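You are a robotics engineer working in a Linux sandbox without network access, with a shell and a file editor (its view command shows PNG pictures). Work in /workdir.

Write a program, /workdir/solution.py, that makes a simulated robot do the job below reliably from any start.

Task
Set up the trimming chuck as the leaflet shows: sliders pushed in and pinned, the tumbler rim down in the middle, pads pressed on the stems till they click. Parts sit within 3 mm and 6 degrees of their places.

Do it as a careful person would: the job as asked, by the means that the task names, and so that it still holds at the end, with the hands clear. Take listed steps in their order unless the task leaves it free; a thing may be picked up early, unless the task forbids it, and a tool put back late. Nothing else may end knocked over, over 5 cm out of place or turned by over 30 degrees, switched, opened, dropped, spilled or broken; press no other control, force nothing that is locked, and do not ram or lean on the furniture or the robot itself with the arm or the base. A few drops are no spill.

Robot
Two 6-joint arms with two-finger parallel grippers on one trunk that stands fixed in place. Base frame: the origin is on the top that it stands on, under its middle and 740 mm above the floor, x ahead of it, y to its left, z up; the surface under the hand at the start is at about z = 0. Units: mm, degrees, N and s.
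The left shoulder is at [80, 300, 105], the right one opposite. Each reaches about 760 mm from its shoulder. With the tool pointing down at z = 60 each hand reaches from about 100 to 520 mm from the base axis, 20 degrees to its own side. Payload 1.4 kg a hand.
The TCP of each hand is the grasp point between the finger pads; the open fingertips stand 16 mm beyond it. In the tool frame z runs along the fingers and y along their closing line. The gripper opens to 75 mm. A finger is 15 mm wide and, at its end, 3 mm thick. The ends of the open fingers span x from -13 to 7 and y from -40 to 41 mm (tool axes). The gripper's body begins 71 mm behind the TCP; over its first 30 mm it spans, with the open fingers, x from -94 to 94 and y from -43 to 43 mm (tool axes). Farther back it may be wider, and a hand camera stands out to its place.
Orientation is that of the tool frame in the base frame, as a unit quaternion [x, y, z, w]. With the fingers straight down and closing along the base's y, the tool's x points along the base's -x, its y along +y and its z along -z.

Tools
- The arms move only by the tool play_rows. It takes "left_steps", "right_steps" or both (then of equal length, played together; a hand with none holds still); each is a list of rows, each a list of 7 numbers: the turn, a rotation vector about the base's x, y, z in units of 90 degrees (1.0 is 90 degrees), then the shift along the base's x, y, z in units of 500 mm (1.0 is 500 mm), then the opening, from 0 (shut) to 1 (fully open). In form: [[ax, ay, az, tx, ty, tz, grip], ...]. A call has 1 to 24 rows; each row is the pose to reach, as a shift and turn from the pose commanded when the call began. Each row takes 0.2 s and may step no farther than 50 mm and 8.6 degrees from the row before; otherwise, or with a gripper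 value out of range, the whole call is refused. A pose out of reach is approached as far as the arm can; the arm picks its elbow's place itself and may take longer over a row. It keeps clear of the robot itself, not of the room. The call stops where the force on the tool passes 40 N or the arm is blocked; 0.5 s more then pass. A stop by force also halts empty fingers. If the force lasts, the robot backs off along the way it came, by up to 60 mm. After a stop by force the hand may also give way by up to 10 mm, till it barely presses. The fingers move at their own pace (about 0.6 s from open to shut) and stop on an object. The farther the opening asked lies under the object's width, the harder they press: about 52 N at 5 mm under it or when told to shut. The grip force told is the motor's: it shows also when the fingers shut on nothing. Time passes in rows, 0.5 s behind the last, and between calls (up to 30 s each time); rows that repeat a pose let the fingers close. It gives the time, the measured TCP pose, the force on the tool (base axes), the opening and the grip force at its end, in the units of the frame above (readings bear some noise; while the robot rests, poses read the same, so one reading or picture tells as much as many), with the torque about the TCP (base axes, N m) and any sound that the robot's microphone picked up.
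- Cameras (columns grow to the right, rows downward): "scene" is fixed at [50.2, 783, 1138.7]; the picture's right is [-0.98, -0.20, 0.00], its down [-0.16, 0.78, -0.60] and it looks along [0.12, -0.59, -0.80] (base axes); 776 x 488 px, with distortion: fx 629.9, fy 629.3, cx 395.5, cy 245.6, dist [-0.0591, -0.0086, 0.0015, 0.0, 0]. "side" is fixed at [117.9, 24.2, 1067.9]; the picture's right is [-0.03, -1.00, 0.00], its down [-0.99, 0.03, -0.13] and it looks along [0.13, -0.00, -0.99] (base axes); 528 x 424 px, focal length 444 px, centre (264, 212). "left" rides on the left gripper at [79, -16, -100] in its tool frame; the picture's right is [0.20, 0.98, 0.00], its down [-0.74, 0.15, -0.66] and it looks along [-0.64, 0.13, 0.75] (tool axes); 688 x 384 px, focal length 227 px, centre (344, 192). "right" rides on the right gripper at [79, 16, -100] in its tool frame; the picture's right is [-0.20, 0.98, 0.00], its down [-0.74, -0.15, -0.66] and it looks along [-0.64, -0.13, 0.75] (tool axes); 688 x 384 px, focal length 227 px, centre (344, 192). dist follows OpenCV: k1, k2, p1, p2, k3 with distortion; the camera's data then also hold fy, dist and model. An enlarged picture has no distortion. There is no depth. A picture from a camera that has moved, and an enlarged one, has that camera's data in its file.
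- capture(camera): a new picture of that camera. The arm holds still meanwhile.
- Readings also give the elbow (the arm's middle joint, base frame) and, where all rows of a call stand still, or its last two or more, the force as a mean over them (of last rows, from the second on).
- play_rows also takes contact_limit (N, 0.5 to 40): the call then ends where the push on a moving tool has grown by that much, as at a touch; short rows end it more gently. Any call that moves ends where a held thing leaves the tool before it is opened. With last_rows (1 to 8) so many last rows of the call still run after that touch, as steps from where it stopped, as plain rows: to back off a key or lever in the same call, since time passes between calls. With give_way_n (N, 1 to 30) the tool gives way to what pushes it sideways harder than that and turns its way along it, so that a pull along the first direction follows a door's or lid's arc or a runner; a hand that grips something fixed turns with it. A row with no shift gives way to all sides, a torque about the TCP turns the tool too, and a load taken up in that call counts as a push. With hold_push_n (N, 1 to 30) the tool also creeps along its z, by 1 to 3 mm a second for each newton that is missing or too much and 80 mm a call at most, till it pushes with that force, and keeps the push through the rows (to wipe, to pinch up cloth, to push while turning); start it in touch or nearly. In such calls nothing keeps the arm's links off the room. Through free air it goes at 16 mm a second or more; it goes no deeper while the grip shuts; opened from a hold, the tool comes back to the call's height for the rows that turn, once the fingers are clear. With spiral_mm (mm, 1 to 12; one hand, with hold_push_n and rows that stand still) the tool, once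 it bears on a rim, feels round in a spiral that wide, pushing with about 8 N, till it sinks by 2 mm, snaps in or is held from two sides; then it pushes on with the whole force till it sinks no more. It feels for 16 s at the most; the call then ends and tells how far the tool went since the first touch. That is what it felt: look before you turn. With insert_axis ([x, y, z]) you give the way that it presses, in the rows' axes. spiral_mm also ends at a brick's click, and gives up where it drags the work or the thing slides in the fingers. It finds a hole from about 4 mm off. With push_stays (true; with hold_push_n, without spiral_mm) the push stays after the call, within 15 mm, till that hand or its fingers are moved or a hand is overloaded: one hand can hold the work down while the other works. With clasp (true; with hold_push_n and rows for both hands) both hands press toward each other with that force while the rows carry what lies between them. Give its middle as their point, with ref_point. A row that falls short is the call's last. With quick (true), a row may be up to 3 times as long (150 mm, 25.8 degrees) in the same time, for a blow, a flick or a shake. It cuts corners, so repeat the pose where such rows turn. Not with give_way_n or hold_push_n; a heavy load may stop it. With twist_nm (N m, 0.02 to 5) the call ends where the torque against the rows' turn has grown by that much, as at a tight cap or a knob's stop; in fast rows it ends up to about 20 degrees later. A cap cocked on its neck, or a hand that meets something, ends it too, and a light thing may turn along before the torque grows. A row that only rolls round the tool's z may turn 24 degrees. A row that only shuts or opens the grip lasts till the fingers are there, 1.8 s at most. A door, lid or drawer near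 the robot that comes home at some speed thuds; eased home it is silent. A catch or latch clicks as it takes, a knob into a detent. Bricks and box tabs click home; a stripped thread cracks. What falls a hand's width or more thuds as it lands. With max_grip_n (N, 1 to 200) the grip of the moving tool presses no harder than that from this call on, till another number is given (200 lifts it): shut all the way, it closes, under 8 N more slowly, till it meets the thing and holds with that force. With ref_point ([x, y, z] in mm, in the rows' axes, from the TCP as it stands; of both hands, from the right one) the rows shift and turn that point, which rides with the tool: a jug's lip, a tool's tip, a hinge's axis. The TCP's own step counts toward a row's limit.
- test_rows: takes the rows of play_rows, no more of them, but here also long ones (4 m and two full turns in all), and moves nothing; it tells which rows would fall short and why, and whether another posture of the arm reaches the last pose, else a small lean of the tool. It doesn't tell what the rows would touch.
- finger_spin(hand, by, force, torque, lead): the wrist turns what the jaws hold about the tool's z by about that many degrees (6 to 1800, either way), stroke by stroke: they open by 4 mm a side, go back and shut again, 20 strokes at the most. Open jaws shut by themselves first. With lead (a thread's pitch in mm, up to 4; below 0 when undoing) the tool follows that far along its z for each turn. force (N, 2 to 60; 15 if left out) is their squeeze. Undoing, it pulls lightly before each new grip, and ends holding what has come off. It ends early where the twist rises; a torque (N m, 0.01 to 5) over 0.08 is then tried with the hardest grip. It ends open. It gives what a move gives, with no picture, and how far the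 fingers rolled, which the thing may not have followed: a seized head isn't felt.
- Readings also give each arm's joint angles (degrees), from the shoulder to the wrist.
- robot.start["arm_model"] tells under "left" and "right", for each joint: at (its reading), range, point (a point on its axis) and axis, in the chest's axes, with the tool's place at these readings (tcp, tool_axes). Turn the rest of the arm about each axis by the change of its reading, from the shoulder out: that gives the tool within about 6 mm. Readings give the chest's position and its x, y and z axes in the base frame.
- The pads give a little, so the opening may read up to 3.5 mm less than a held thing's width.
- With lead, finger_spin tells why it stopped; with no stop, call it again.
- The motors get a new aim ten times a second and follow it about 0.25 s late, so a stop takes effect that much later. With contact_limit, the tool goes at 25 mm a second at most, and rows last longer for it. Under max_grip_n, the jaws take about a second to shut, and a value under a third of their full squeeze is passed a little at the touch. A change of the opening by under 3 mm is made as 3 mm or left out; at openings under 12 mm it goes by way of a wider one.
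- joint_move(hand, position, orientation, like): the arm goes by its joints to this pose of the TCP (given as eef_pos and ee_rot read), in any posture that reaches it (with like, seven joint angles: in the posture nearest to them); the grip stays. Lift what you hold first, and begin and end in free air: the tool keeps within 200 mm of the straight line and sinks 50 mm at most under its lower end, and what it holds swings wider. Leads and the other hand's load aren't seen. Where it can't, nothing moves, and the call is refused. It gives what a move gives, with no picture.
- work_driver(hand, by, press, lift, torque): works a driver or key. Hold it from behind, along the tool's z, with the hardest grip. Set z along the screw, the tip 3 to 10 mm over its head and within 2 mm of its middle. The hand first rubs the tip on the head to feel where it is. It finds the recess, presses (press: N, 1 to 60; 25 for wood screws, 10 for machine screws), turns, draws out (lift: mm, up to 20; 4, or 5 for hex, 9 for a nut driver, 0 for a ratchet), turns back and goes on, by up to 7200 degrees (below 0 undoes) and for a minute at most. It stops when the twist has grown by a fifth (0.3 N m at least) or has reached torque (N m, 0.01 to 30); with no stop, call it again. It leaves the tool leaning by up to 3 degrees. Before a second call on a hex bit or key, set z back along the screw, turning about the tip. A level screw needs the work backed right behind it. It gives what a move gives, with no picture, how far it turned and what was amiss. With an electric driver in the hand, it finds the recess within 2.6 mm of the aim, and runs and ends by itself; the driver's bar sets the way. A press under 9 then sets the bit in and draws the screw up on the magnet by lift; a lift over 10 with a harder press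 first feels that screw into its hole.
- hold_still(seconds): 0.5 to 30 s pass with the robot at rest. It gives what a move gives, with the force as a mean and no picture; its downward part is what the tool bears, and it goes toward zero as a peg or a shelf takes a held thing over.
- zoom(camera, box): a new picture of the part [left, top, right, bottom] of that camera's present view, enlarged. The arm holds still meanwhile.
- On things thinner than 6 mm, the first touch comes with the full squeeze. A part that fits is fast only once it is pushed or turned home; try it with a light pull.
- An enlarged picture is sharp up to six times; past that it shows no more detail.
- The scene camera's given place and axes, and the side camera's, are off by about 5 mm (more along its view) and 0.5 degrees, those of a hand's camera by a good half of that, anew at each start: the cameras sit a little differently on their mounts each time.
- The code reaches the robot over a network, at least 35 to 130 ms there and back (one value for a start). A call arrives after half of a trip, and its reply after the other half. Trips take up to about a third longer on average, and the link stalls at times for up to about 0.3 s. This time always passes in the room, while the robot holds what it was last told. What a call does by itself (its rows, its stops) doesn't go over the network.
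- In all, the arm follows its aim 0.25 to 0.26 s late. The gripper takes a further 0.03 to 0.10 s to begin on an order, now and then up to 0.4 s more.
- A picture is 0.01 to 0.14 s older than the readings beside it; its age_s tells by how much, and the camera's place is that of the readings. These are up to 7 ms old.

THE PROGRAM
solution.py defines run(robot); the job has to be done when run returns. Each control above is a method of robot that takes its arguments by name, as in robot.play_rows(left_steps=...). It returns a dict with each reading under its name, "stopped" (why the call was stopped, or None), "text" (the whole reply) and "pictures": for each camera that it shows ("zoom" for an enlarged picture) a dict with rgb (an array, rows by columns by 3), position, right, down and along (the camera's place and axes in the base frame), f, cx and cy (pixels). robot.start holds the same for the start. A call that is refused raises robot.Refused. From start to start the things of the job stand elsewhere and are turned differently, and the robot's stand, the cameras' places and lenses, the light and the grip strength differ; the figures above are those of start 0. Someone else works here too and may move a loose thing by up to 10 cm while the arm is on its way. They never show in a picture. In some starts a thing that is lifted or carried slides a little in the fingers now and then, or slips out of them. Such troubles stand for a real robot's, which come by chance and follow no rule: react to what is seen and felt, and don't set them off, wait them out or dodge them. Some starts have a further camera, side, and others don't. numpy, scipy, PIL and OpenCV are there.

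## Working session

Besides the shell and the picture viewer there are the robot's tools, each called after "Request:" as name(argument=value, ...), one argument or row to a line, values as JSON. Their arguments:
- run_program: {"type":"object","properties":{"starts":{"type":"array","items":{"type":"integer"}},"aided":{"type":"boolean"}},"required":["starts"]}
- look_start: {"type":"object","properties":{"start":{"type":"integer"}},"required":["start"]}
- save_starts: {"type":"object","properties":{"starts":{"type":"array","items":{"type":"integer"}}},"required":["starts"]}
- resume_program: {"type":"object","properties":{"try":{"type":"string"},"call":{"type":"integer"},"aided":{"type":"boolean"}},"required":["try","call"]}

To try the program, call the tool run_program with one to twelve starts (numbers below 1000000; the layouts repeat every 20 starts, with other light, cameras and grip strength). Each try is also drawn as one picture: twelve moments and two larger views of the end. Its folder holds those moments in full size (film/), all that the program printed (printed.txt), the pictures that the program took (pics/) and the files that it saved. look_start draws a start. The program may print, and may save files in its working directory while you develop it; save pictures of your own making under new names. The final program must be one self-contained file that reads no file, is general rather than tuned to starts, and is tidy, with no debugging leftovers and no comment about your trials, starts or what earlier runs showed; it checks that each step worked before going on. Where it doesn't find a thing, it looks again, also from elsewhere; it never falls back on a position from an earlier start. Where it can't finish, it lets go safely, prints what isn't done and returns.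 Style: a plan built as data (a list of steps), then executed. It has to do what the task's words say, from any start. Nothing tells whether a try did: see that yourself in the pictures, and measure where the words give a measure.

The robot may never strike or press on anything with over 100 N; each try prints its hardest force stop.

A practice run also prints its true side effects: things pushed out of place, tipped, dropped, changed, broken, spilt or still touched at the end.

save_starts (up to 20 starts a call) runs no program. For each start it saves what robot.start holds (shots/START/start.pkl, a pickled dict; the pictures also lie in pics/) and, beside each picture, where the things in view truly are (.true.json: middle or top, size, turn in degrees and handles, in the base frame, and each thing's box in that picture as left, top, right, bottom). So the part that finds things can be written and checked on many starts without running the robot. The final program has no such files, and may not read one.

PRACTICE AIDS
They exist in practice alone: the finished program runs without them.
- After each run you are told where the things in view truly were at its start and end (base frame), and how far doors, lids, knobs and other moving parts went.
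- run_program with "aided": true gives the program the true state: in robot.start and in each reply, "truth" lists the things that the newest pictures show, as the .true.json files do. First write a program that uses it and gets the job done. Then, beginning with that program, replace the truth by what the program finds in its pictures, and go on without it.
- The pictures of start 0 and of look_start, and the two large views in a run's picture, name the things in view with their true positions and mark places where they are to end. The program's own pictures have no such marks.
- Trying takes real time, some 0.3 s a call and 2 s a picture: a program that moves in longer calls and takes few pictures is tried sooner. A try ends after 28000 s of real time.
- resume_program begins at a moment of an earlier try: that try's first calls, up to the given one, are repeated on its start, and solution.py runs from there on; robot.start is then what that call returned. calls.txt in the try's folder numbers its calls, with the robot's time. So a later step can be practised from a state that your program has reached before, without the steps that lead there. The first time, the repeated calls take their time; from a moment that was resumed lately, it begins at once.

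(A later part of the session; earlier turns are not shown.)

```bash
cd /workdir && cat src/a_geo.py src/b_fit.py
```

```text
import copy
import functools
import itertools
import math

import cv2
import numpy as np
from scipy.spatial import ConvexHull
from scipy.spatial.transform import Rotation

X, Y, Z = np.eye(3)
HERE = np.eye(4)


# ---------------------------------------------------------------- poses

def unit(v):
    v = np.asarray(v, float)
    return v / max(np.linalg.norm(v), 1e-12)


def turn(vector):
    """Rotation matrix of a rotation vector in radians."""
    return cv2.Rodrigues(np.asarray(vector, float))[0]


def about(axis, degrees):
    return turn(unit(axis) * math.radians(degrees))


def turn_vector(matrix):
    return Rotation.from_matrix(matrix[:3, :3]).as_rotvec()


def pose(rotation=None, place=(0, 0, 0)):
    out = np.eye(4)
    if rotation is not None:
        out[:3, :3] = rotation
    out[:3, 3] = place
    return out


def inverse(p):
    return pose(p[:3, :3].T, -p[:3, :3].T @ p[:3, 3])


def carry(p, points):
    return np.asarray(points, float) @ p[:3, :3].T + p[:3, 3]


def shifted(p, by):
    return pose(p[:3, :3], p[:3, 3] + by)


def apart(a, b):
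    """Distance (mm) and angle (degrees) between two poses."""
    cosine = (np.trace(a[:3, :3].T @ b[:3, :3]) - 1) / 2
    return np.linalg.norm(a[:3, 3] - b[:3, 3]), math.degrees(math.acos(np.clip(cosine, -1, 1)))


def between(a, b, share):
    rotation = turn(share * turn_vector(b[:3, :3] @ a[:3, :3].T)) @ a[:3, :3]
    return pose(rotation, a[:3, 3] + share * (b[:3, 3] - a[:3, 3]))


def angle(a, b):
    return math.degrees(math.acos(np.clip(unit(a) @ unit(b), -1, 1)))


def onto(a, b):
    """The least rotation that takes direction a to direction b."""
    axis = np.cross(unit(a), unit(b))
    if np.linalg.norm(axis) < 1e-9:
        axis = np.cross(a, X if abs(unit(a)[0]) < 0.9 else Y)
    return about(axis, angle(a, b))


# ---------------------------------------------------------------- arm kinematics
# Joints in radians: yaw, shoulder, elbow, wrist pitch, wrist swing, roll.

ARM_FOOT = {"left": np.array([60.0, 300.0, 105.0]), "right": np.array([60.0, -300.0, 105.0])}
SHOULDER_OUT, UPPER_ARM, FOREARM, WRIST_DROP = 20.0, 264.0, np.array([245.0, 0.0, 60.0]), 74.0
WRIST_TO_TCP = np.array([44.0, 0.0, 166.3])
TOOL_DOWN = np.diag([-1.0, 1.0, -1.0])
JOINT_RANGE = {"left": np.radians([[-173, 148], [-88, 118], [-88, 85], [-178, -2], [-88, 88], [-118, 118]]),
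               "right": np.radians([[-148, 173], [-88, 118], [-88, 85], [-178, -2], [-88, 88], [-118, 118]])}


def links(side, q):
    """Points on the six joints' axes, these axes, and the tool's pose."""
    r1 = turn(Z * q[0])
    r2 = r1 @ turn(Y * q[1])
    r3 = r2 @ turn(Y * q[2])
    r4 = r3 @ turn(Y * q[3])
    r5 = r4 @ turn(X * q[4])
    tool = r5 @ turn(Z * q[5]) @ TOOL_DOWN
    shoulder = ARM_FOOT[side] + r1[:, 0] * SHOULDER_OUT
    elbow = shoulder + r2[:, 2] * UPPER_ARM
    knuckle = elbow + r3 @ FOREARM
    wrist = knuckle - r4[:, 2] * WRIST_DROP
    points = np.array([ARM_FOOT[side], shoulder, elbow, knuckle, wrist, wrist])
    axes = np.array([Z, r1[:, 1], r1[:, 1], r1[:, 1], r4[:, 0], r5[:, 2]])
    return points, axes, pose(tool, wrist + tool @ WRIST_TO_TCP)


def tool_at(side, q):
    return links(side, q)[2]


def joints_for(side, p):
    """The elbow-up joint angles of a tool pose, or None beyond the arm's length."""
    wx, wy, wz = p[:3, 3] - p[:3, :3] @ WRIST_TO_TCP - ARM_FOOT[side]
    yaw = math.atan2(wy, wx)
    m = turn(-Z * yaw) @ p[:3, :3] @ TOOL_DOWN
    swing = math.asin(min(1.0, max(-1.0, -m[1, 2])))
    pitch, roll = math.atan2(m[0, 2], m[2, 2]), math.atan2(m[1, 0], m[1, 1])
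    out = math.hypot(wx, wy) - SHOULDER_OUT + WRIST_DROP * math.sin(pitch)
    up = wz + WRIST_DROP * math.cos(pitch)
    span, fore = math.hypot(out, up), math.hypot(FOREARM[0], FOREARM[2])
    if not 40 < span < UPPER_ARM + fore:
        return None
    shoulder = math.atan2(out, up) - math.acos((span ** 2 + UPPER_ARM ** 2 - fore ** 2) / (2 * span * UPPER_ARM))
    fore_lean = math.atan2(out - UPPER_ARM * math.sin(shoulder), up - UPPER_ARM * math.cos(shoulder))
    elbow = fore_lean - math.atan2(FOREARM[0], FOREARM[2]) - shoulder
    return np.array([yaw, shoulder, elbow, pitch - shoulder - elbow, swing, roll])


def slack(side, q):
    """Degrees by which the joint nearest to its end stays inside its range."""
    if q is None:
        return -99.0
    limits = JOINT_RANGE[side]
    return math.degrees(min((q - limits[:, 0]).min(), (limits[:, 1] - q).min()))


def hand_pose(place, heading, lean=0.0):
    """A tool pose with the camera behind the heading and the fingers leaning ahead by lean."""
    return pose(about(Z, heading) @ about(Y, -lean) @ TOOL_DOWN, place)


# ---------------------------------------------------------------- shapes

class Block:
    """A convex solid, given by its corners."""

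    def __init__(self, corners):
        self.corners = np.asarray(corners, float)
        planes = ConvexHull(self.corners).equations
        self.planes = planes[np.unique(planes.round(5), axis=0, return_index=True)[1]]
        self.middle = (self.corners.min(0) + self.corners.max(0)) / 2
        self.radius = np.linalg.norm(self.corners - self.middle, axis=1).max()

    def gap(self, points):
        """A lower bound of each point's distance; below zero inside."""
        return (points @ self.planes[:, :3].T + self.planes[:, 3]).max(-1)

    def hides(self, points, eye, grown=0.0):
        """Which points the block covers, seen from the eye."""
        rays = eye - points
        share = np.clip(((self.middle - points) * rays).sum(1) / (rays * rays).sum(1), 0, 1)
        near = np.linalg.norm(points + rays * share[:, None] - self.middle, axis=1) < self.radius + 2 * abs(grown)
        out = np.zeros(len(points), bool)
        if near.any():
            height = points[near] @ self.planes[:, :3].T + self.planes[:, 3] - grown
            rate = rays[near] @ self.planes[:, :3].T
            cross = -height / np.where(np.abs(rate) < 1e-9, 1e-9, rate)
            enter = np.where(rate <= -1e-9, cross, 0).max(1)
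            leave = np.where(rate > -1e-9, cross, 1).min(1)
            out[near] = np.maximum(enter, 0) < np.minimum(leave, 1)
        return out


def box(x, y, z):
    return np.array(list(itertools.product(x, y, z)), float)


def circle(radius, z, count=24, phase=0.0):
    a = np.radians(phase) + np.arange(count) * 2 * np.pi / count
    return np.c_[radius * np.cos(a), radius * np.sin(a), np.full(count, float(z))]


def loop(corners):
    return list(zip(corners, np.roll(corners, -1, 0)))


def box_edges(corners):
    return [(corners[i], corners[i | bit]) for i in range(8) for bit in (1, 2, 4) if not i & bit]


def skin(corners, spacing):
    """Points all over the convex solid with these corners."""
    points = []
    for face in corners[ConvexHull(corners).simplices]:
        count = int(np.linalg.norm(face - np.roll(face, 1, 0), axis=1).max() / spacing) + 1
        points += [np.array([i, j, count - i - j]) @ face / count for i in range(count + 1) for j in range(count + 1 - i)]
    points = np.vstack([corners, points])
    first = np.unique(np.floor(points / spacing), axis=0, return_index=True)[1]
    return points[np.union1d(first, np.arange(len(corners)))]


class Shape:
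    """Convex blocks with the edges, drawn lines and round walls that a camera sees of them."""

    def __init__(self, blocks, edges=(), lines=(), walls=(), spacing=1.5):
        self.blocks = [Block(corners) for corners in blocks]
        self.walls = walls
        self.spacing = spacing
        points, tangents, drawn = [np.zeros((0, 3))], [np.zeros((0, 3))], []
        for is_line, group in enumerate((edges, lines)):
            for a, b in group:
                a, b = np.asarray(a, float), np.asarray(b, float)
                count = max(1, int(np.linalg.norm(b - a) / spacing))
                points.append(a + np.outer((np.arange(count) + 0.5) / count, b - a))
                tangents.append(np.tile(unit(b - a), (count, 1)))
                drawn += [is_line] * count
        self.points, self.tangents = np.vstack(points), np.vstack(tangents)
        self.drawn = np.array(drawn, bool)
        self.corners = np.vstack([block.corners for block in self.blocks])
        self.ends = np.cumsum([len(block.corners) for block in self.blocks])
        self.middle = (self.corners.min(0) + self.corners.max(0)) / 2
        self.radius = np.linalg.norm(self.corners - self.middle, axis=1).max()

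    def gap(self, points):
        return np.min([block.gap(points) for block in self.blocks], 0)

    def hides(self, points, eye, grown=0.0):
        out = np.zeros(len(points), bool)
        for block in self.blocks:
            out |= block.hides(points, eye, grown)
        return out

    def outline(self, eye):
        """Points on all edges and on the limbs of the round walls, their tangents, and which are drawn lines."""
        points, tangents = [self.points], [self.tangents]
        out, bearing = max(math.hypot(eye[0], eye[1]), 1e-6), math.atan2(eye[1], eye[0])
        for r0, z0, r1, z1 in self.walls:
            cosine = (r0 + (r1 - r0) * (eye[2] - z0) / (z1 - z0)) / out
            if abs(cosine) < 0.98:
                count = max(2, int(abs(z1 - z0) / self.spacing * 1.5))
                for a in (bearing - math.acos(cosine), bearing + math.acos(cosine)):
                    low = np.array([r0 * math.cos(a), r0 * math.sin(a), z0])
                    high = np.array([r1 * math.cos(a), r1 * math.sin(a), z1])
                    points.append(low + np.outer((np.arange(count) + 0.5) / count, high - low))
                    tangents.append(np.tile(unit(high - low), (count, 1)))
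        points = np.vstack(points)
        return points, np.vstack(tangents), np.r_[self.drawn, np.zeros(len(points) - len(self.drawn), bool)]


def turned_shape(sections, rims, spacing=1.0):
    """A body of revolution: each section is a convex profile of (radius, z), each rim a visible circle."""
    blocks = [np.vstack([circle(r, z) for r, z in section]) for section in sections]
    edges = [edge for r, z in rims for edge in loop(circle(r, z, 48))]
    walls = [(*a, *b) for section in sections for a, b in zip(section, section[1:]) if b[1] - a[1] > 3]
    return Shape(blocks, edges, walls=walls, spacing=spacing)


# ---------------------------------------------------------------- pictures

class View:
    """A picture without distortion, its camera's pose, and the placed shapes that may stand in front."""

    def __init__(self, picture):
        self.f, self.cx, self.cy = picture["f"], picture["cx"] - 0.5, picture["cy"] - 0.5
        self.rgb = np.ascontiguousarray(picture["rgb"])
        if picture.get("dist") is not None:
            lens = np.array([[self.f, 0, self.cx], [0, picture.get("fy", self.f), self.cy], [0, 0, 1]])
            plain = np.array([[self.f, 0, self.cx], [0, self.f, self.cy], [0, 0, 1]])
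            self.rgb = cv2.undistort(self.rgb, lens, np.asarray(picture["dist"], float), None, plain)
        u, _, vt = np.linalg.svd(np.array([picture["right"], picture["down"], picture["along"]]).T)
        self.told = pose(u @ vt, picture["position"])
        self.camera = self.told
        self.height, self.width = self.rgb.shape[:2]
        self.screens = []
        self.fixed = False
        self.cast = np.zeros(2)
        self.layers = {}

    def around(self, point, radius, size):
        """A small square view, as if the camera were turned to a point and showed so many mm round it."""
        small = copy.copy(self)
        sight = point - self.camera[:3, 3]
        small.camera = pose(onto(self.camera[:3, 2], sight) @ self.camera[:3, :3], self.camera[:3, 3])
        small.f, small.cx, small.cy = size / 2 * np.linalg.norm(sight) / radius, (size - 1) / 2, (size - 1) / 2
        small.width, small.height, small.layers = size, size, {}
        pixels = self.project(small.camera[:3, 3] + small.rays(np.dstack(np.meshgrid(np.arange(size), np.arange(size)))))
        small.rgb, small.valid = sample(self.smooth() if self.f > 1.5 * small.f else self.rgb, pixels), self.inside(pixels, 0)
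        return small

    def smooth(self):
        if "smooth" not in self.layers:
            self.layers["smooth"] = cv2.GaussianBlur(self.rgb.astype(np.float32), (0, 0), 0.7)
        return self.layers["smooth"]

    def project(self, points):
        local = carry(inverse(self.camera), points)
        depth = np.maximum(local[..., 2:], 1e-3)
        return local[..., :2] / depth * self.f + (self.cx, self.cy)

    def rays(self, pixels):
        flat = (np.asarray(pixels, float) - (self.cx, self.cy)) / self.f
        return np.concatenate([flat, np.ones_like(flat[..., :1])], -1) @ self.camera[:3, :3].T

    def at_height(self, pixels, z):
        rays = self.rays(pixels)
        return self.camera[:3, 3] + rays * ((z - self.camera[2, 3]) / np.minimum(rays[..., 2:], -1e-3))

    def inside(self, pixels, border=2):
        return ((pixels >= border) & (pixels < (self.width - 1 - border, self.height - 1 - border))).all(-1)

    def shows(self, points, border=2):
        """Which points lie in the picture with nothing known in front of them."""
        seen = self.inside(self.project(points), border)
        for shape, at, grown in self.screens:
            back = inverse(at)
            seen[seen] = ~shape.hides(carry(back, points[seen]), carry(back, self.camera[:3, 3]), grown)
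        return seen

    def silhouette(self, shape, at):
        mask = np.zeros((self.height, self.width), np.uint8)
        pixels = (np.clip(self.project(carry(at, shape.corners)), -4000, 4000) * 4).astype(np.int32)
        for corners in np.split(pixels, shape.ends[:-1]):
            cv2.fillConvexPoly(mask, cv2.convexHull(corners), 1, shift=2)
        return mask


def sample(image, pixels):
    flat = np.ascontiguousarray(pixels.reshape(len(pixels), -1, 2), np.float32)
    values = cv2.remap(image, flat, None, cv2.INTER_LINEAR, borderMode=cv2.BORDER_REPLICATE)
    return values.reshape(pixels.shape[:-1] + image.shape[2:])


# ---------------------------------------------------------------- fitting shapes to edges

def seen_outline(shape, at, view):
    """The part of a shape's outline that a view shows, in the shape's own frame."""
    eye = carry(inverse(at), view.camera[:3, 3])
    points, tangents, drawn = shape.outline(eye)
    seen = view.shows(carry(at, points), 4)
    seen[seen] = ~shape.hides(points[seen], eye, -0.12)
    return points[seen], tangents[seen], drawn[seen]


def find_edges(view, points, tangents, drawn, reach):
    """Looks across each model edge for edges in the picture: gives pixel, normal, and the best offsets and strengths."""
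    pixels = view.project(points)
    along = view.project(points + 0.1 * tangents) - pixels
    along /= np.maximum(np.linalg.norm(along, axis=1, keepdims=True), 1e-9)
    normals = np.c_[-along[:, 1], along[:, 0]]
    steps = np.arange(-int(reach) - 3, int(reach) + 4)
    grid = (pixels[:, None, None] + normals[:, None, None] * steps[None, :, None, None]
            + along[:, None, None] * np.array([-2.0, -1, 0, 1, 2])[None, None, :, None])
    profile = sample(view.smooth(), grid).mean(2)
    light = 60 + profile.mean((1, 2))[:, None]
    step = np.linalg.norm(profile[:, 3:-1] - profile[:, 1:-3], axis=2)
    grey = profile.mean(2)
    line = np.maximum(grey[:, 4:] + grey[:, :-4] - 2 * grey[:, 2:-2], 0)
    response = np.where(drawn[:, None], line, step) * 120 / light
    before, middle, after = response[:, :-2], response[:, 1:-1], response[:, 2:]
    peaks = np.where((middle >= before) & (middle > after), middle, 0)
    offsets = steps[3:-3] + 0.5 * (before - after) / np.minimum(before + after - 2 * middle, -1e-6)
    best = np.argsort(-peaks, axis=1)[:, :3]
    return pixels, normals, np.take_along_axis(offsets, best, 1), np.take_along_axis(peaks, best, 1)


def moved(at, step, pivot):
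    """A pose after a turn step[:3] about the pivot and a shift step[3:]."""
    rotation = turn(step[:3])
    return pose(rotation @ at[:3, :3], pivot + rotation @ (at[:3, 3] - pivot) + step[3:])


def belief(degrees, mm, axes=None):
    """Information matrix of a pose whose turns and shifts along the given axes are known so well."""
    spread = np.r_[np.radians(np.broadcast_to(degrees, 3)), np.broadcast_to(mm, 3)]
    frame = np.kron(np.eye(2), np.eye(3) if axes is None else axes)
    return frame @ np.diag(spread ** -2.0) @ frame.T


class Fit:
    """A fitted pose, the share of its outline that the pictures confirm, and how well they fix it."""

    def __init__(self, at, support=0.0, count=0, information=None):
        self.at, self.support, self.count, self.information = at, support, count, information


def edge_terms(view, points, normals, pivot):
    """Change of each point's pixel along its normal for a turn about the pivot and a shift."""
    local = carry(inverse(view.camera), points)
    pull = np.c_[normals, -(normals * local[:, :2]).sum(1) / local[:, 2]] * (view.f / local[:, 2:])
    pull = pull @ view.camera[:3, :3].T
    return np.c_[np.cross(points - pivot, pull), pull]


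def fit_edges(shape, at, views, prior, reaches, pivot=None, expected=None):
    """Moves a shape till its outline lies on the pictures' edges; reaches are the search widths in pixels."""
    expected = at if expected is None else expected
    anchor = carry(inverse(at), carry(at, shape.middle) if pivot is None else pivot)
    result = Fit(at)
    for reach in reaches:
        found = []
        for view in views:
            points, tangents, drawn = seen_outline(shape, at, view)
            if len(points) >= 5:
                found.append((view, points, *find_edges(view, carry(at, points), tangents @ at[:3, :3].T, drawn, reach)))
        if not found:
            return Fit(at)
        for width in reach * np.array([0.8, 0.6, 0.45, 0.35, 0.35]):
            centre = carry(at, anchor)
            information, pull, confirmed = np.zeros((6, 6)), np.zeros(6), []
            for view, points, pixels, normals, offsets, strengths in found:
                placed = carry(at, points)
                misses = offsets - ((view.project(placed) - pixels) * normals).sum(1)[:, None]
                trust = strengths ** 2 / (strengths ** 2 + 100) / (1 + (misses / width) ** 2) ** 2
                pick = trust.argmax(1)[:, None]
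                miss, weight, strength = (np.take_along_axis(a, pick, 1)[:, 0] for a in (misses, trust, strengths))
                terms = edge_terms(view, placed, normals, centre)
                weight = weight / (1.0 + width ** 2)
                information += (terms * weight[:, None]).T @ terms
                pull += terms.T @ (weight * miss)
                confirmed.append((np.abs(miss) < max(1.0, view.f / 700)) & (strength > 5))
            drift = np.r_[turn_vector(at[:3, :3] @ expected[:3, :3].T), centre - carry(expected, anchor)]
            at = moved(at, np.linalg.solve(information + prior, pull - prior @ drift), centre)
        confirmed = np.concatenate(confirmed)
        result = Fit(at, confirmed.mean(), int(confirmed.sum()), information)
    return result


# ---------------------------------------------------------------- searching pictures

def in_batches(score, poses, points):
    """Scores for many poses of a set of points."""
    poses = np.asarray(poses)
    return np.concatenate([score(points @ batch[:, :3, :3].transpose(0, 2, 1) + batch[:, None, :3, 3])
                           for batch in np.array_split(poses, len(poses) // 500 + 1)])


def shade_match(view, shaded, poses):
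    """How well light and dark in the picture go with those of shaded points at each of the poses."""
    points, shades = shaded
    if "shades" not in view.layers:
        grey = np.log(cv2.GaussianBlur(view.rgb.mean(2, dtype=np.float32), (0, 0), 2) + 20)
        free = 1 - np.max([view.silhouette(shape, at) for shape, at, _ in view.screens], 0)
        view.layers["shades"] = np.dstack([grey, np.pad(free[2:-2, 2:-2], 2)]).astype(np.float32)

    def score(placed):
        grey, free = np.moveaxis(sample(view.layers["shades"], view.project(placed)), -1, 0)
        count = free.sum(1, keepdims=True) + 1e-3
        a, b = (free * (v - (v * free).sum(1, keepdims=True) / count) for v in (grey, shades))
        return (a * b).sum(1) / np.sqrt(((a * a).sum(1) + 0.02 * count[:, 0]) * (b * b).sum(1) + 1) * free.mean(1) ** 0.5

    return in_batches(score, poses, points)


def edge_match(view, shape, poses):
    """How strong the picture's edges are along a shape's edges at each of some poses that differ little."""
    grey = cv2.GaussianBlur(np.log(view.rgb.mean(2, dtype=np.float32) + 20), (0, 0), 2)
    slopes = np.dstack(np.gradient(grey)[::-1])
    points, tangents = shape.points[::3], shape.tangents[::3]
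    along = view.project(carry(poses[0], points + 0.1 * tangents)) - view.project(carry(poses[0], points))
    normals = np.c_[-along[:, 1], along[:, 0]] / np.linalg.norm(along, axis=1, keepdims=True)

    def score(placed):
        pixels = view.project(placed)
        strength = abs((sample(slopes, pixels) * normals).sum(-1)) * view.inside(pixels)
        return (strength / (strength + 0.02)).mean(1)

    return in_batches(score, poses, points)


def climb(score, at, pivot, degrees, mm):
    """The best-scoring pose near a first guess, by drawing poses in ever narrower clouds."""
    chance = np.random.default_rng(0)
    spread = np.r_[np.radians(np.broadcast_to(degrees, 3)), np.broadcast_to(mm, 3)]
    mean, cloud = np.zeros(6), np.eye(6)
    for _ in range(8):
        steps = chance.multivariate_normal(mean, cloud, 200)
        scores = score([moved(at, step * spread, pivot) for step in steps]) - 0.002 * (steps ** 2).sum(1)
        best = steps[np.argsort(-scores)[:20]]
        mean, cloud = best.mean(0), 1.4 * np.cov(best.T) + 0.002 * np.eye(6)
    return moved(at, mean * spread, pivot)


def flat_poses(xs, ys, yaws):
    return [pose(rotation, (x, y, 0)) for rotation in (about(Z, yaw) for yaw in yaws) for x in xs for y in ys]
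```

```bash
cd /workdir && cat src/c_shapes.py src/c_xparts.py src/d_cal.py src/e_find.py
```

```text
# ---------------------------------------------------------------- the fixture
# Every place below is in the fixture's frame: on the table under the plate's middle, x along a channel.

BOARD_TOP, PLATE_TOP, CHANNEL_FLOOR = 12.0, 28.0, 35.8
CHANNELS = [pose(about(Z, 120 * k)) for k in range(3)]
BOARD_HALF = np.array([139.2, 308.7])


def fixture_shape():
    board = box(BOARD_HALF[0] * np.array([-1, 1]), BOARD_HALF[1] * np.array([-1, 1]), (0, 11.8))
    racks = [box((-39.8, 109.4), (251.8, 277.9), (12, 27.8)), box((-25.9, 105.9), (-190.7, -158.9), (12, 25.7))]
    plate = np.vstack([circle(120, 12, 32), circle(120, 27, 32), circle(119, PLATE_TOP, 32)])
    blocks = [board, plate] + racks
    edges = [edge for edge in box_edges(board) if edge[0][2] > 1] + box_edges(racks[0]) + box_edges(racks[1])
    for radius, z in ((120, 27), (119, PLATE_TOP), (31.9, 39.9), (30.4, 39.9)):
        edges += loop(circle(radius, z, 64))
    lane = [box((32, 116.8), (-21, 21), (PLATE_TOP, CHANNEL_FLOOR))]
    lane_edges = [((116.8, -21, PLATE_TOP), (116.8, 21, PLATE_TOP)), ((116.8, -15.4, 35.8), (116.8, 15.4, 35.8))]
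    lane_edges += loop(circle(3.5, CHANNEL_FLOOR, 12) + [74, 0, 0])
    for s in (-1, 1):
        wall = [(15.4 * s, 35.8), (18 * s, 40.4), (21 * s, 40.4), (21 * s, PLATE_TOP)]
        lane += [np.array([(x, y, z) for x in (60, 116.8) for y, z in wall]),
                 box((32, 60), (15.4 * s, 21 * s), (35.8, 40.4)), box((32, 60), (11.8 * s, 21 * s), (40.4, 43.5))]
        lane_edges += [((60 if z > PLATE_TOP else 32, y, z), (116.8, y, z)) for y, z in wall]
        lane_edges += [((116.8, 21 * s, PLATE_TOP), (116.8, 21 * s, 40.4)), ((32, 21 * s, PLATE_TOP), (32, 21 * s, 43.5))]
        lane_edges += loop(np.array([(32, 11.8 * s, 43.5), (60, 11.8 * s, 43.5), (60, 21 * s, 43.5), (32, 21 * s, 43.5)]))
    for channel in CHANNELS:
        blocks += [carry(channel, block) for block in lane]
        edges += [carry(channel, edge) for edge in lane_edges]
    lines = [edge for radius in (50, 70, 90, 110) for edge in loop(circle(radius, 28.1, 28))]
    return Shape(blocks, edges, lines, spacing=2.9)


def plate_shades():
    """Points on and round the plate, and how light each looks."""
    points = np.vstack([circle(r, PLATE_TOP, count, 7) for r, count in
                        ((15, 6), (46, 24), (64, 36), (82, 48), (98, 48), (111, 48), (127, 48), (135, 48))])
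    lanes = [carry(inverse(channel), points) for channel in CHANNELS]
    in_lane = np.any([(lane[:, 0] > 32) & (abs(lane[:, 1]) < 21) for lane in lanes], 0)
    on_board = np.hypot(points[:, 0], points[:, 1]) > 120
    points[:, 2] = np.select([on_board, in_lane], [BOARD_TOP, CHANNEL_FLOOR], PLATE_TOP)
    return points, np.select([on_board, in_lane], [0.2, 0.0], 1.0)


FIXTURE = fixture_shape()
PLATE_SHADES = plate_shades()
RING = Shape([np.vstack([circle(32, PLATE_TOP, 16), circle(32, 40, 16)])])
TABLE = Shape([box((-900, 900), (-1200, 1200), (-40, 0))])
CAMERA_POLE = Shape([np.vstack([circle(60, 0, 12), circle(60, 500, 12)])])
ARM_BASE = Shape([np.vstack([circle(55, 0, 12), circle(55, 150, 12)]), box((-45, 45), (-110, 110), (0, 22))])


# ---------------------------------------------------------------- the leaflet
# Its origin is the middle of the sheet's foot; the sheet leans back along x.

def on_sheet(across, up):
    return np.stack(np.broadcast_arrays(0.469 * np.asarray(up), 210.0 - across, 0.883 * np.asarray(up) + 1), -1)


DRAWINGS = [(58.5 + 101 * k, 192, 34, 0.5 if k else 0.3) for k in range(4)] + [
    (58.5, 54, 34, 0.6), (159.5, 51, 34, 0.6), (260.5, 68, 34, 0.1), (361.5, 66, 46, 0.0)]


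def leaflet_shape():
    sheet = on_sheet(np.array([0, 420, 420, 0]), [0, 0, 297, 297])
    lines = [on_sheet(np.array([8, 412]), up) for up in (8, 138.5, 269)]
    lines += [on_sheet(8 + 101 * k, [8, 269]) for k in range(5)]
    return Shape([np.vstack([sheet, sheet[:2] + [193, 0, 0]])], loop(sheet), lines, spacing=4)


def leaflet_shades():
    """Points on the sheet and on the table before it, and how light each looks."""
    across, up = (a.ravel() for a in np.meshgrid(np.arange(5, 420, 14.0), np.arange(4, 240, 14.0)))
    shades = np.ones(len(up))
    for x, y, height, shade in DRAWINGS:
        shades[np.hypot((across - x) / 46, (up - y) / height) < 1] = shade
    table = np.array(list(itertools.product((-4, -10), np.arange(-205, 210, 10.0), (0,))))
    return np.vstack([on_sheet(across, up), table]), np.r_[shades, np.full(len(table), 0.5)]


LEAFLET = leaflet_shape()
LEAFLET_SHADES = leaflet_shades()


# ---------------------------------------------------------------- the hand, in its tool frame

FULL_OPENING, FINGERTIP = 75.0, 16.3
FINGER_SECTIONS = [(FINGERTIP, -4.4, 0, 2.7), (-11, -29, 0.8, 7.6), (-40, -58, 2.4, 20), (-54, -95, 3, 28), (-70, -95, 3, 30)]
FINGER = [np.vstack([box((back, 7), (inner, outer), (z,)) for z, back, inner, outer in pair])
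          for pair in zip(FINGER_SECTIONS, FINGER_SECTIONS[1:])]
PALM = [box((-95, 8), (-48, 48), (-108, -70)), np.vstack([circle(32, z, 8) - [44, 0, 0] for z in (-108, -150)])]


def on_both_fingers(points, opening):
    points = np.asarray(points, float) + [0, opening / 2, 0]
    return [points, points * [1, -1, 1]]


@functools.lru_cache(None)
def hand_shape(opening):
    return Shape([block for section in FINGER for block in on_both_fingers(section, opening)] + PALM)


def open_fingers():
    """The outline that a hand's camera sees of its fully open fingers."""
    outline = [(7, 22.97, -48), (7, 7.63, -11.1), (7, 2.72, FINGERTIP), (7, 0, FINGERTIP), (-4.4, 0, FINGERTIP),
               (-19, 0.11, 0), (-39.4, 1.62, -22), (-57.9, 3.0, -40)]
    edges = [edge for finger in on_both_fingers(outline, FULL_OPENING) for edge in zip(finger, finger[1:])]
    return Shape([box((-1, 1), (-1, 1), (200, 201))], edges, spacing=0.75)


OPEN_FINGERS = open_fingers()
FINGER_SKIN = np.vstack([skin(section, 3.5 if k == 0 else 8) for k, section in enumerate(FINGER)])
PALM_SKIN = np.vstack([skin(block, 12) for block in PALM])
CAMERA_SKIN = np.vstack([skin(box((66, 99), (-31, 0), (-124, -90)), 12), np.linspace((-15, 0, -135), (70, -16, -115), 8)])


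@functools.lru_cache(None)
def hand_skin(side, opening):
    """Points all over a hand, and the room that each needs round it."""
    camera = CAMERA_SKIN * [1, 1 if side == "left" else -1, 1]
    points = np.vstack(on_both_fingers(FINGER_SKIN, opening) + [PALM_SKIN, camera])
    return points, np.interp(points[:, 2], [-70, -11, FINGERTIP], [7, 2.5, 1])


# ---------------------------------------------------------------- the parts
# Each part's origin is the middle of its foot, with z up as it sits in the chuck.

def slider_shape():
    def flange(z):
        return np.array([(-27, -13, z), (-24, -15, z), (27, -15, z), (27, 15, z), (-24, 15, z), (-27, 13, z)], float)

    deck, tower = box((-3.2, 27), (-11, 11), (3.8, 7.8)), box((-27, -3.2), (-11, 11), (3.8, 28))
    edges = loop(flange(0)) + loop(flange(3.8))[:5] + list(zip(flange(0), flange(3.8))) + box_edges(tower)
    edges += [edge for edge in box_edges(deck) if edge[1][0] > 0]
    edges += loop(circle(7, 28, 16) + [STEM_HOLE, 0, 0]) + loop(circle(3.75, 7.8, 12) + [PIN_HOLE, 0, 0])
    return Shape([np.vstack([flange(0), flange(3.8)]), deck, tower], edges, spacing=0.94)


def leanings(*tilts, spins=(0,)):
    """Rotations that tip a part by each tilt towards all sides."""
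    return [about(Z, side) @ about(Y, tilt) @ about(Z, spin - side) for tilt in tilts for spin in spins
            for side in (range(0, 360, 15 if tilt > 60 else 45) if tilt % 180 else (0,))]


class Kind:
    """What all parts of one sort share.

    tint: how surely a pixel has their colour, from the logarithms of red over green and green over blue.
    rests: the ways in which they may lie.  seats: their places in the chuck.  racked: their places in a rack."""

    def __init__(self, name, shape, tint, rests, seats, painted=None, racked=(), round=True):
        self.name, self.shape, self.tint, self.rests, self.seats = name, shape, tint, rests, seats
        self.painted, self.racked, self.round = painted or shape, racked, round
        self.skin = np.vstack([skin(block.corners[::1 if len(block.corners) < 20 else 2], 5) for block in shape.blocks])


def in_channels(radius, z):
    return [channel @ pose(None, (radius, 0, z)) for channel in CHANNELS]


STEM_HOLE, PIN_HOLE, SLIDER_HOME = -16.5, 15.0, 59.0
PIN_HEAD = [(9, 15), (9, 31), (7, 33)]
YAWS = range(0, 360, 15)

SLIDER = Kind("slider", slider_shape(), lambda u, v: -0.4 - u - v,
              leanings(0, 22, spins=YAWS) + [about(Z, yaw) @ about(axis, tilt) for yaw in YAWS for axis, tilt in
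                                             ((X, 99), (X, -99), (Y, -90), (Y, 146))],
              in_channels(SLIDER_HOME, CHANNEL_FLOOR), round=False)
PIN = Kind("pin", turned_shape([[(2, 0), (3, 1), (3, 15)], PIN_HEAD], [(3, 1)] + PIN_HEAD),
           lambda u, v: np.minimum(u - 0.33, (0.55 * u - v) * 1.5), leanings(0, 25, 70, 90, 180),
           in_channels(SLIDER_HOME + PIN_HOLE, 28.7), turned_shape([PIN_HEAD], []),
           [pose(None, (x, 265, 12.9)) for x in (90, 35, -20)])
STEM = Kind("stem", turned_shape([[(5, 0), (6, 1), (6, 48)], [(4, 48), (4, 59), (3, 60)]],
                                 [(6, 1), (6, 48), (4, 48), (4, 59), (3, 60)]), None, leanings(0, 90),
            in_channels(SLIDER_HOME + STEM_HOLE, 42), racked=[pose(None, (x, -175, 12)) for x in (90, 40, -10)])
TUMBLER = Kind("tumbler", turned_shape([[(28, 0), (21.2, 83), (19.3, 85)]], [(28, 0), (21.2, 83), (19.3, 85)], 1.5),
               lambda u, v: np.minimum(np.minimum(u - 0.34, v - 0.6 * u), 0.8 - v), leanings(0, 16, 95, 180),
               [pose(None, (0, 0, PLATE_TOP))])
PAD = Kind("pad", turned_shape([[(15, 0), (17, 2), (17, 18), (15, 20)]], [(4.5, 0), (15, 0), (17, 2), (17, 18), (15, 20)]),
           lambda u, v: (v - 1.2 * u - 0.45) / 2, leanings(0, 20, 40, 90, 140, 180),
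           in_channels(SLIDER_HOME + STEM_HOLE, 90))
KINDS = [SLIDER, PIN, STEM, TUMBLER, PAD]


class Part:
    """One part: where it lies, or which arm holds it and how."""

    def __init__(self, kind, at, merit=0.0):
        self.kind, self.at, self.merit = kind, at, merit
        self.doubt = 3.0
        self.holder, self.in_hand = None, None
        self.seat = None

    def place(self):
        return self.holder.tool() @ self.in_hand if self.holder else self.at

    def middle(self):
        return carry(self.place(), self.kind.shape.middle)

    def corners(self):
        return carry(self.place(), self.kind.shape.corners)

    def skin_in_hand(self):
        return carry(self.in_hand, self.kind.skin)


# ---------------------------------------------------------------- arm calibration

def camera_mount(side):
    s = 1 if side == "left" else -1
    axes = np.array([[0.2029 * s, 0.9792, 0], [-0.7384, 0.153 * s, -0.6568], [-0.6431, 0.1332 * s, 0.7541]]).T
    u, _, vt = np.linalg.svd(axes)
    return pose(u @ vt, [78.6, -16.2 * s, -99.8])


def gravity_levers(q):
    """How hard the hand's weight bears on each joint, as a share of the most it can."""
    wrist = -150 * math.sin(q[1] + q[2] + q[3])
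    elbow = wrist + FOREARM[0] * math.cos(q[1] + q[2]) + FOREARM[2] * math.sin(q[1] + q[2])
    return np.array([0, (elbow + UPPER_ARM * math.sin(q[1])) / 400, elbow / 300, wrist / 120, 0, 0])


class Calibration:
    """Where an arm truly is in the fixture's frame at given joint readings, learnt from its camera's views.

    Unknowns: the six joints' offsets and sags, the tilt and shift of the arm's foot."""

    SPREAD = np.r_[np.radians([4] + [2.5] * 5), np.radians([0.6] * 6), np.radians([0.15, 0.15, 0.01]), 25, 25, 2]
    SCATTER = np.r_[np.radians([0.15] * 3), [0.5] * 3]

    def __init__(self, side):
        self.side = side
        self.mount = camera_mount(side)
        self.restart(np.eye(4))

    def restart(self, base):
        self.first_base = self.base = base
        self.x = np.zeros(len(self.SPREAD))
        self.covariance = np.diag(self.SPREAD ** 2)
        self.sightings = []

    def foot(self):
        return carry(self.base, ARM_FOOT[self.side])

    def links(self, q):
        bent = q + self.x[:6]
        points, axes, tool = links(self.side, bent + self.x[6:12] * gravity_levers(bent))
        return carry(self.base, points), axes @ self.base[:3, :3].T, self.base @ tool

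    def joints(self, tool):
        """The readings at which the tool truly has this pose, or None."""
        q = joints_for(self.side, inverse(self.base) @ tool)
        return None if q is None else q - self.x[:6] - self.x[6:12] * gravity_levers(q)

    def camera(self, q):
        """The camera's pose, and how each unknown turns and shifts it."""
        points, axes, tool = self.links(q)
        camera = tool @ self.mount
        joint = np.r_[axes.T, np.cross(axes, camera[:3, 3] - points).T]
        foot = np.eye(6)
        foot[3:, :3] = np.cross(np.eye(3), camera[:3, 3] - points[0]).T
        return camera, np.c_[joint, joint * gravity_levers(q), foot]

    def doubt(self, q):
        terms = self.camera(q)[1]
        return terms @ self.covariance @ terms.T + np.diag(self.SCATTER ** 2)

    def learn(self, q, camera, information):
        scatter = np.linalg.inv(information + 1e-6 * np.eye(6)) + np.diag(self.SCATTER ** 2)
        self.sightings = [s for s in self.sightings if abs(s[0] - q).max() > 0.05][-59:]
        self.sightings.append((q, camera, np.linalg.inv(scatter)))
        for _ in range(3 if len(self.sightings) < 6 else 1):
            self.solve()

    def solve(self):
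        information = np.diag(self.SPREAD ** -2.0)
        pull = -information @ self.x
        for q, camera, weight in self.sightings:
            guess, terms = self.camera(q)
            miss = np.r_[turn_vector(camera @ inverse(guess)), camera[:3, 3] - guess[:3, 3]]
            if len(self.sightings) > 5:
                weight = weight / (1 + miss @ weight @ miss / 30)
            information += terms.T @ weight @ terms
            pull += terms.T @ weight @ miss
        self.covariance = np.linalg.inv(information)
        self.x = self.x + self.covariance @ pull
        self.base = moved(self.first_base, self.x[12:], carry(self.first_base, ARM_FOOT[self.side]))


# ---------------------------------------------------------------- finding the fixture, the leaflet, the fingers

def find_fixture(view):
    """Fits the fixture in a view whose camera is known only roughly, in the robot's frame."""
    poses = flat_poses(np.arange(180, 520, 12), np.arange(-280, 281, 12), np.arange(-60, 60, 12))
    match = functools.partial(shade_match, view, PLATE_SHADES)
    at = poses[match(poses).argmax()]
    at = climb(match, at, at[:3, 3], (3, 3, 5), (8, 8, 12))
    fits = [fit_edges(FIXTURE, at @ channel, [view], belief(3, 8), [8, 6, 4, 3, 2]) for channel in CHANNELS]
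    return max(fits, key=lambda fit: fit.count * fit.support)


def find_leaflet(views):
    def match(poses):
        return sum(shade_match(view, LEAFLET_SHADES, poses) for view in views)

    poses = flat_poses(np.arange(145, 290, 8), np.arange(-240, 241, 12), np.arange(-24, 25, 4))
    at = climb(match, poses[match(poses).argmax()], 200 * X, (0.01, 0.01, 3), (6, 8, 0.01))
    return fit_edges(LEAFLET, at, views, belief((0.05, 0.05, 2), (5, 5, 0.1)), [6, 4, 3, 2])


def find_fingers(views):
    """Fits the open fingers in views whose cameras stand where they are meant to, in the tool frame."""
    camera = views[0].camera
    across = np.arange(-10, 10.1, 0.7)
    poses = [pose(None, camera[:3, :3] @ shift) for shift in itertools.product(across, across, np.arange(-12, 13, 3))]
    at = poses[sum(edge_match(view, OPEN_FINGERS, poses) for view in views).argmax()]
    return fit_edges(OPEN_FINGERS, at, views, belief(0.3, 4), [7, 5, 3, 2], pivot=camera[:3, 3])


# ---------------------------------------------------------------- finding parts

GROUND = Shape([block.corners for block in TABLE.blocks + FIXTURE.blocks])
WORK_AREA = np.array([[-300, -470], [230, 440]])


def colour_ratios(rgb):
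    light = np.log(rgb + 4)
    return light[..., :2] - light[..., 1:]


def plate_colour(views):
    """The colour cast of a camera, from the grey plate."""
    points = PLATE_SHADES[0][PLATE_SHADES[1] == 1]
    seen = [sample(view.smooth(), view.project(points))[view.shows(points), 0] for view in views]
    return np.median(colour_ratios(np.vstack(seen)), 0)


def paint(kind, view):
    """For each pixel, from -1 where it hasn't a kind's colour to 1 where it has."""
    if kind.name not in view.layers:
        u, v = np.moveaxis(colour_ratios(view.smooth()) - view.cast, -1, 0)
        view.layers[kind.name] = np.clip(kind.tint(u, v) / 0.04, -1, 1) * (view.smooth().max(2) > 22)
    return view.layers[kind.name].astype(np.float32)


def open_pixels(view, distance):
    """Pixels where nothing known stands in front of something this far from the camera."""
    free = np.ones((view.height, view.width), np.uint8)
    for shape, at, _ in view.screens:
        if shape.radius > 100 or np.linalg.norm(carry(at, shape.middle) - view.camera[:3, 3]) < distance:
            free &= 1 - view.silhouette(shape, at)
    return cv2.erode(free, np.ones((3, 3)))


def colour_agreement(kind, at, view):
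    """The share of a part's picture that has its colour, less the share of a band round it; and how much is in view."""
    small = view.around(carry(at, kind.painted.middle), kind.painted.radius * 1.5, 64)
    free = open_pixels(small, np.linalg.norm(carry(at, kind.shape.middle) - view.camera[:3, 3])) * small.valid
    whole = small.silhouette(kind.painted, at)
    others = [small.silhouette(shape, place) for shape, place, _ in view.screens if shape is kind.shape]
    inside, band = whole * free, (cv2.dilate(whole, np.ones((7, 7))) - whole) * free * (1 - np.max(others + [0 * whole], 0))
    colour = (paint(kind, small) + 1) / 2
    return ((colour * inside).sum() / (inside.sum() + 1) - (colour * band).sum() / (band.sum() + 20),
            inside.sum() / (whole.sum() + 1))


def height_over_ground(kind, at):
    return GROUND.gap(carry(at, kind.skin)).min()


def is_upright(at):
    return at[2, 2] > 0.9995


def refit(kind, at, view, mm=3.0, degrees=8.0):
    """Fits a part near a guess. One that stands upright stays so, at its height."""
    prior = belief((0.2, 0.2, degrees), (mm, mm, 0.7)) if is_upright(at) else belief(degrees, mm)
    scale = view.f / np.linalg.norm(at[:3, 3] - view.camera[:3, 3])
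    if scale > 3:
        small = view.around(carry(at, kind.shape.middle), kind.shape.radius + 12, int(4 * (kind.shape.radius + 12)))
        start = fit_edges(kind.shape, at, [small], prior, [2 * mm, mm + 1, 3]).at
        return fit_edges(kind.shape, start, [view], prior, [scale, 4, 3], expected=at)
    return fit_edges(kind.shape, at, [view], prior, [max(3, mm * scale), 3, 2])


def merit(kind, fit, view):
    """How well a view bears out a fitted part: near 1 for a true one."""
    racked = any(apart(fit.at, seat)[0] < 3 for seat in kind.racked)
    afloat = 0 if racked else max(0, abs(height_over_ground(kind, fit.at)) - 2) / 15
    if kind.tint is None:
        return fit.support - afloat
    agreement, share = colour_agreement(kind, fit.at, view)
    return (fit.support + agreement) / 2 * min(1, 0.4 + share) - afloat - 0.04 * (not is_upright(fit.at))


def recognise(kind, view, pixel, tries):
    """The pose that best explains a patch of a kind's colour, and its merit."""
    middle = kind.painted.middle
    rough = view.at_height(pixel, BOARD_TOP + middle[2])
    small = view.around(rough, kind.painted.radius * 2.4, 84)
    signal = paint(kind, small) * open_pixels(small, np.linalg.norm(rough - view.camera[:3, 3])) * small.valid
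    floors = [0.0, BOARD_TOP] + [PLATE_TOP, CHANNEL_FLOOR] * bool(np.hypot(rough[0], rough[1]) < 150)
    guesses = []
    for rest, floor in itertools.product(kind.rests, floors):
        height = floor - ((kind.shape.corners - middle) @ rest[2]).min()
        at = pose(rest, small.at_height(np.array([small.cx, small.cy]), height) - rest @ middle)
        stamp = small.silhouette(kind.painted, at)[18:-18, 18:-18].astype(np.float32)
        _, score, _, corner = cv2.minMaxLoc(cv2.matchTemplate(signal, stamp, cv2.TM_CCORR))
        place = small.at_height(np.array([small.cx, small.cy]) + corner - 18, height)
        guesses.append((score, pose(rest, place - rest @ middle)))
    guesses = [at for _, at in sorted(guesses, key=lambda guess: -guess[0])]
    guesses = [at for at in guesses[:40 * tries] if abs(height_over_ground(kind, at)) < (3 if is_upright(at) else 6)]
    chosen = [seat for seat in kind.racked if np.linalg.norm(carry(seat, middle) - rough) < 25]
    chosen += [at for at in guesses if is_upright(at)][:1]
    for at in guesses:
        if len(chosen) <= tries and all(differ(kind, at, other, 5, 25) for other in chosen):
            chosen.append(at)
    fits = [refit(kind, at, view) for at in chosen]
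    return max([(fit.at, merit(kind, fit, view)) for fit in fits] + [(HERE, -1)], key=lambda found: found[1])


def offset(kind, a, b):
    """How far two poses of a part lie apart (mm, degrees); a round part's turn about its axis doesn't count."""
    distance = np.linalg.norm(carry(a, kind.shape.middle) - carry(b, kind.shape.middle))
    return distance, angle(a[:3, 2], b[:3, 2]) if kind.round else apart(a, b)[1]


def differ(kind, a, b, mm, degrees):
    distance, turned = offset(kind, a, b)
    return distance > mm or turned > degrees


def patches(kind, view):
    """The middles of patches of a kind's colour that nothing known explains and that may be such a part."""
    coloured = (paint(kind, view) > 0).astype(np.uint8)
    for shape, at, _ in view.screens:
        if shape is kind.shape or shape.radius > 100:
            coloured &= 1 - cv2.dilate(view.silhouette(shape, at), np.ones((5, 5)))
    count, labels, stats, middles = cv2.connectedComponentsWithStats(cv2.morphologyEx(coloured, cv2.MORPH_OPEN, np.ones((3, 3))))
    found = []
    for k in np.argsort(-stats[1:, 4]) + 1:
        place = view.at_height(middles[k], BOARD_TOP + kind.painted.middle[2])
        depth = carry(inverse(view.camera), place)[2]
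        size = stats[k, 4] / (view.f * kind.painted.radius / depth) ** 2
        within = (place[:2] > WORK_AREA[0]).all() and (place[:2] < WORK_AREA[1]).all()
        if within and 0.35 < size < 12 and np.linalg.norm(place - view.camera[:3, 3]) < 400:
            found.append(middles[k])
    return found
```

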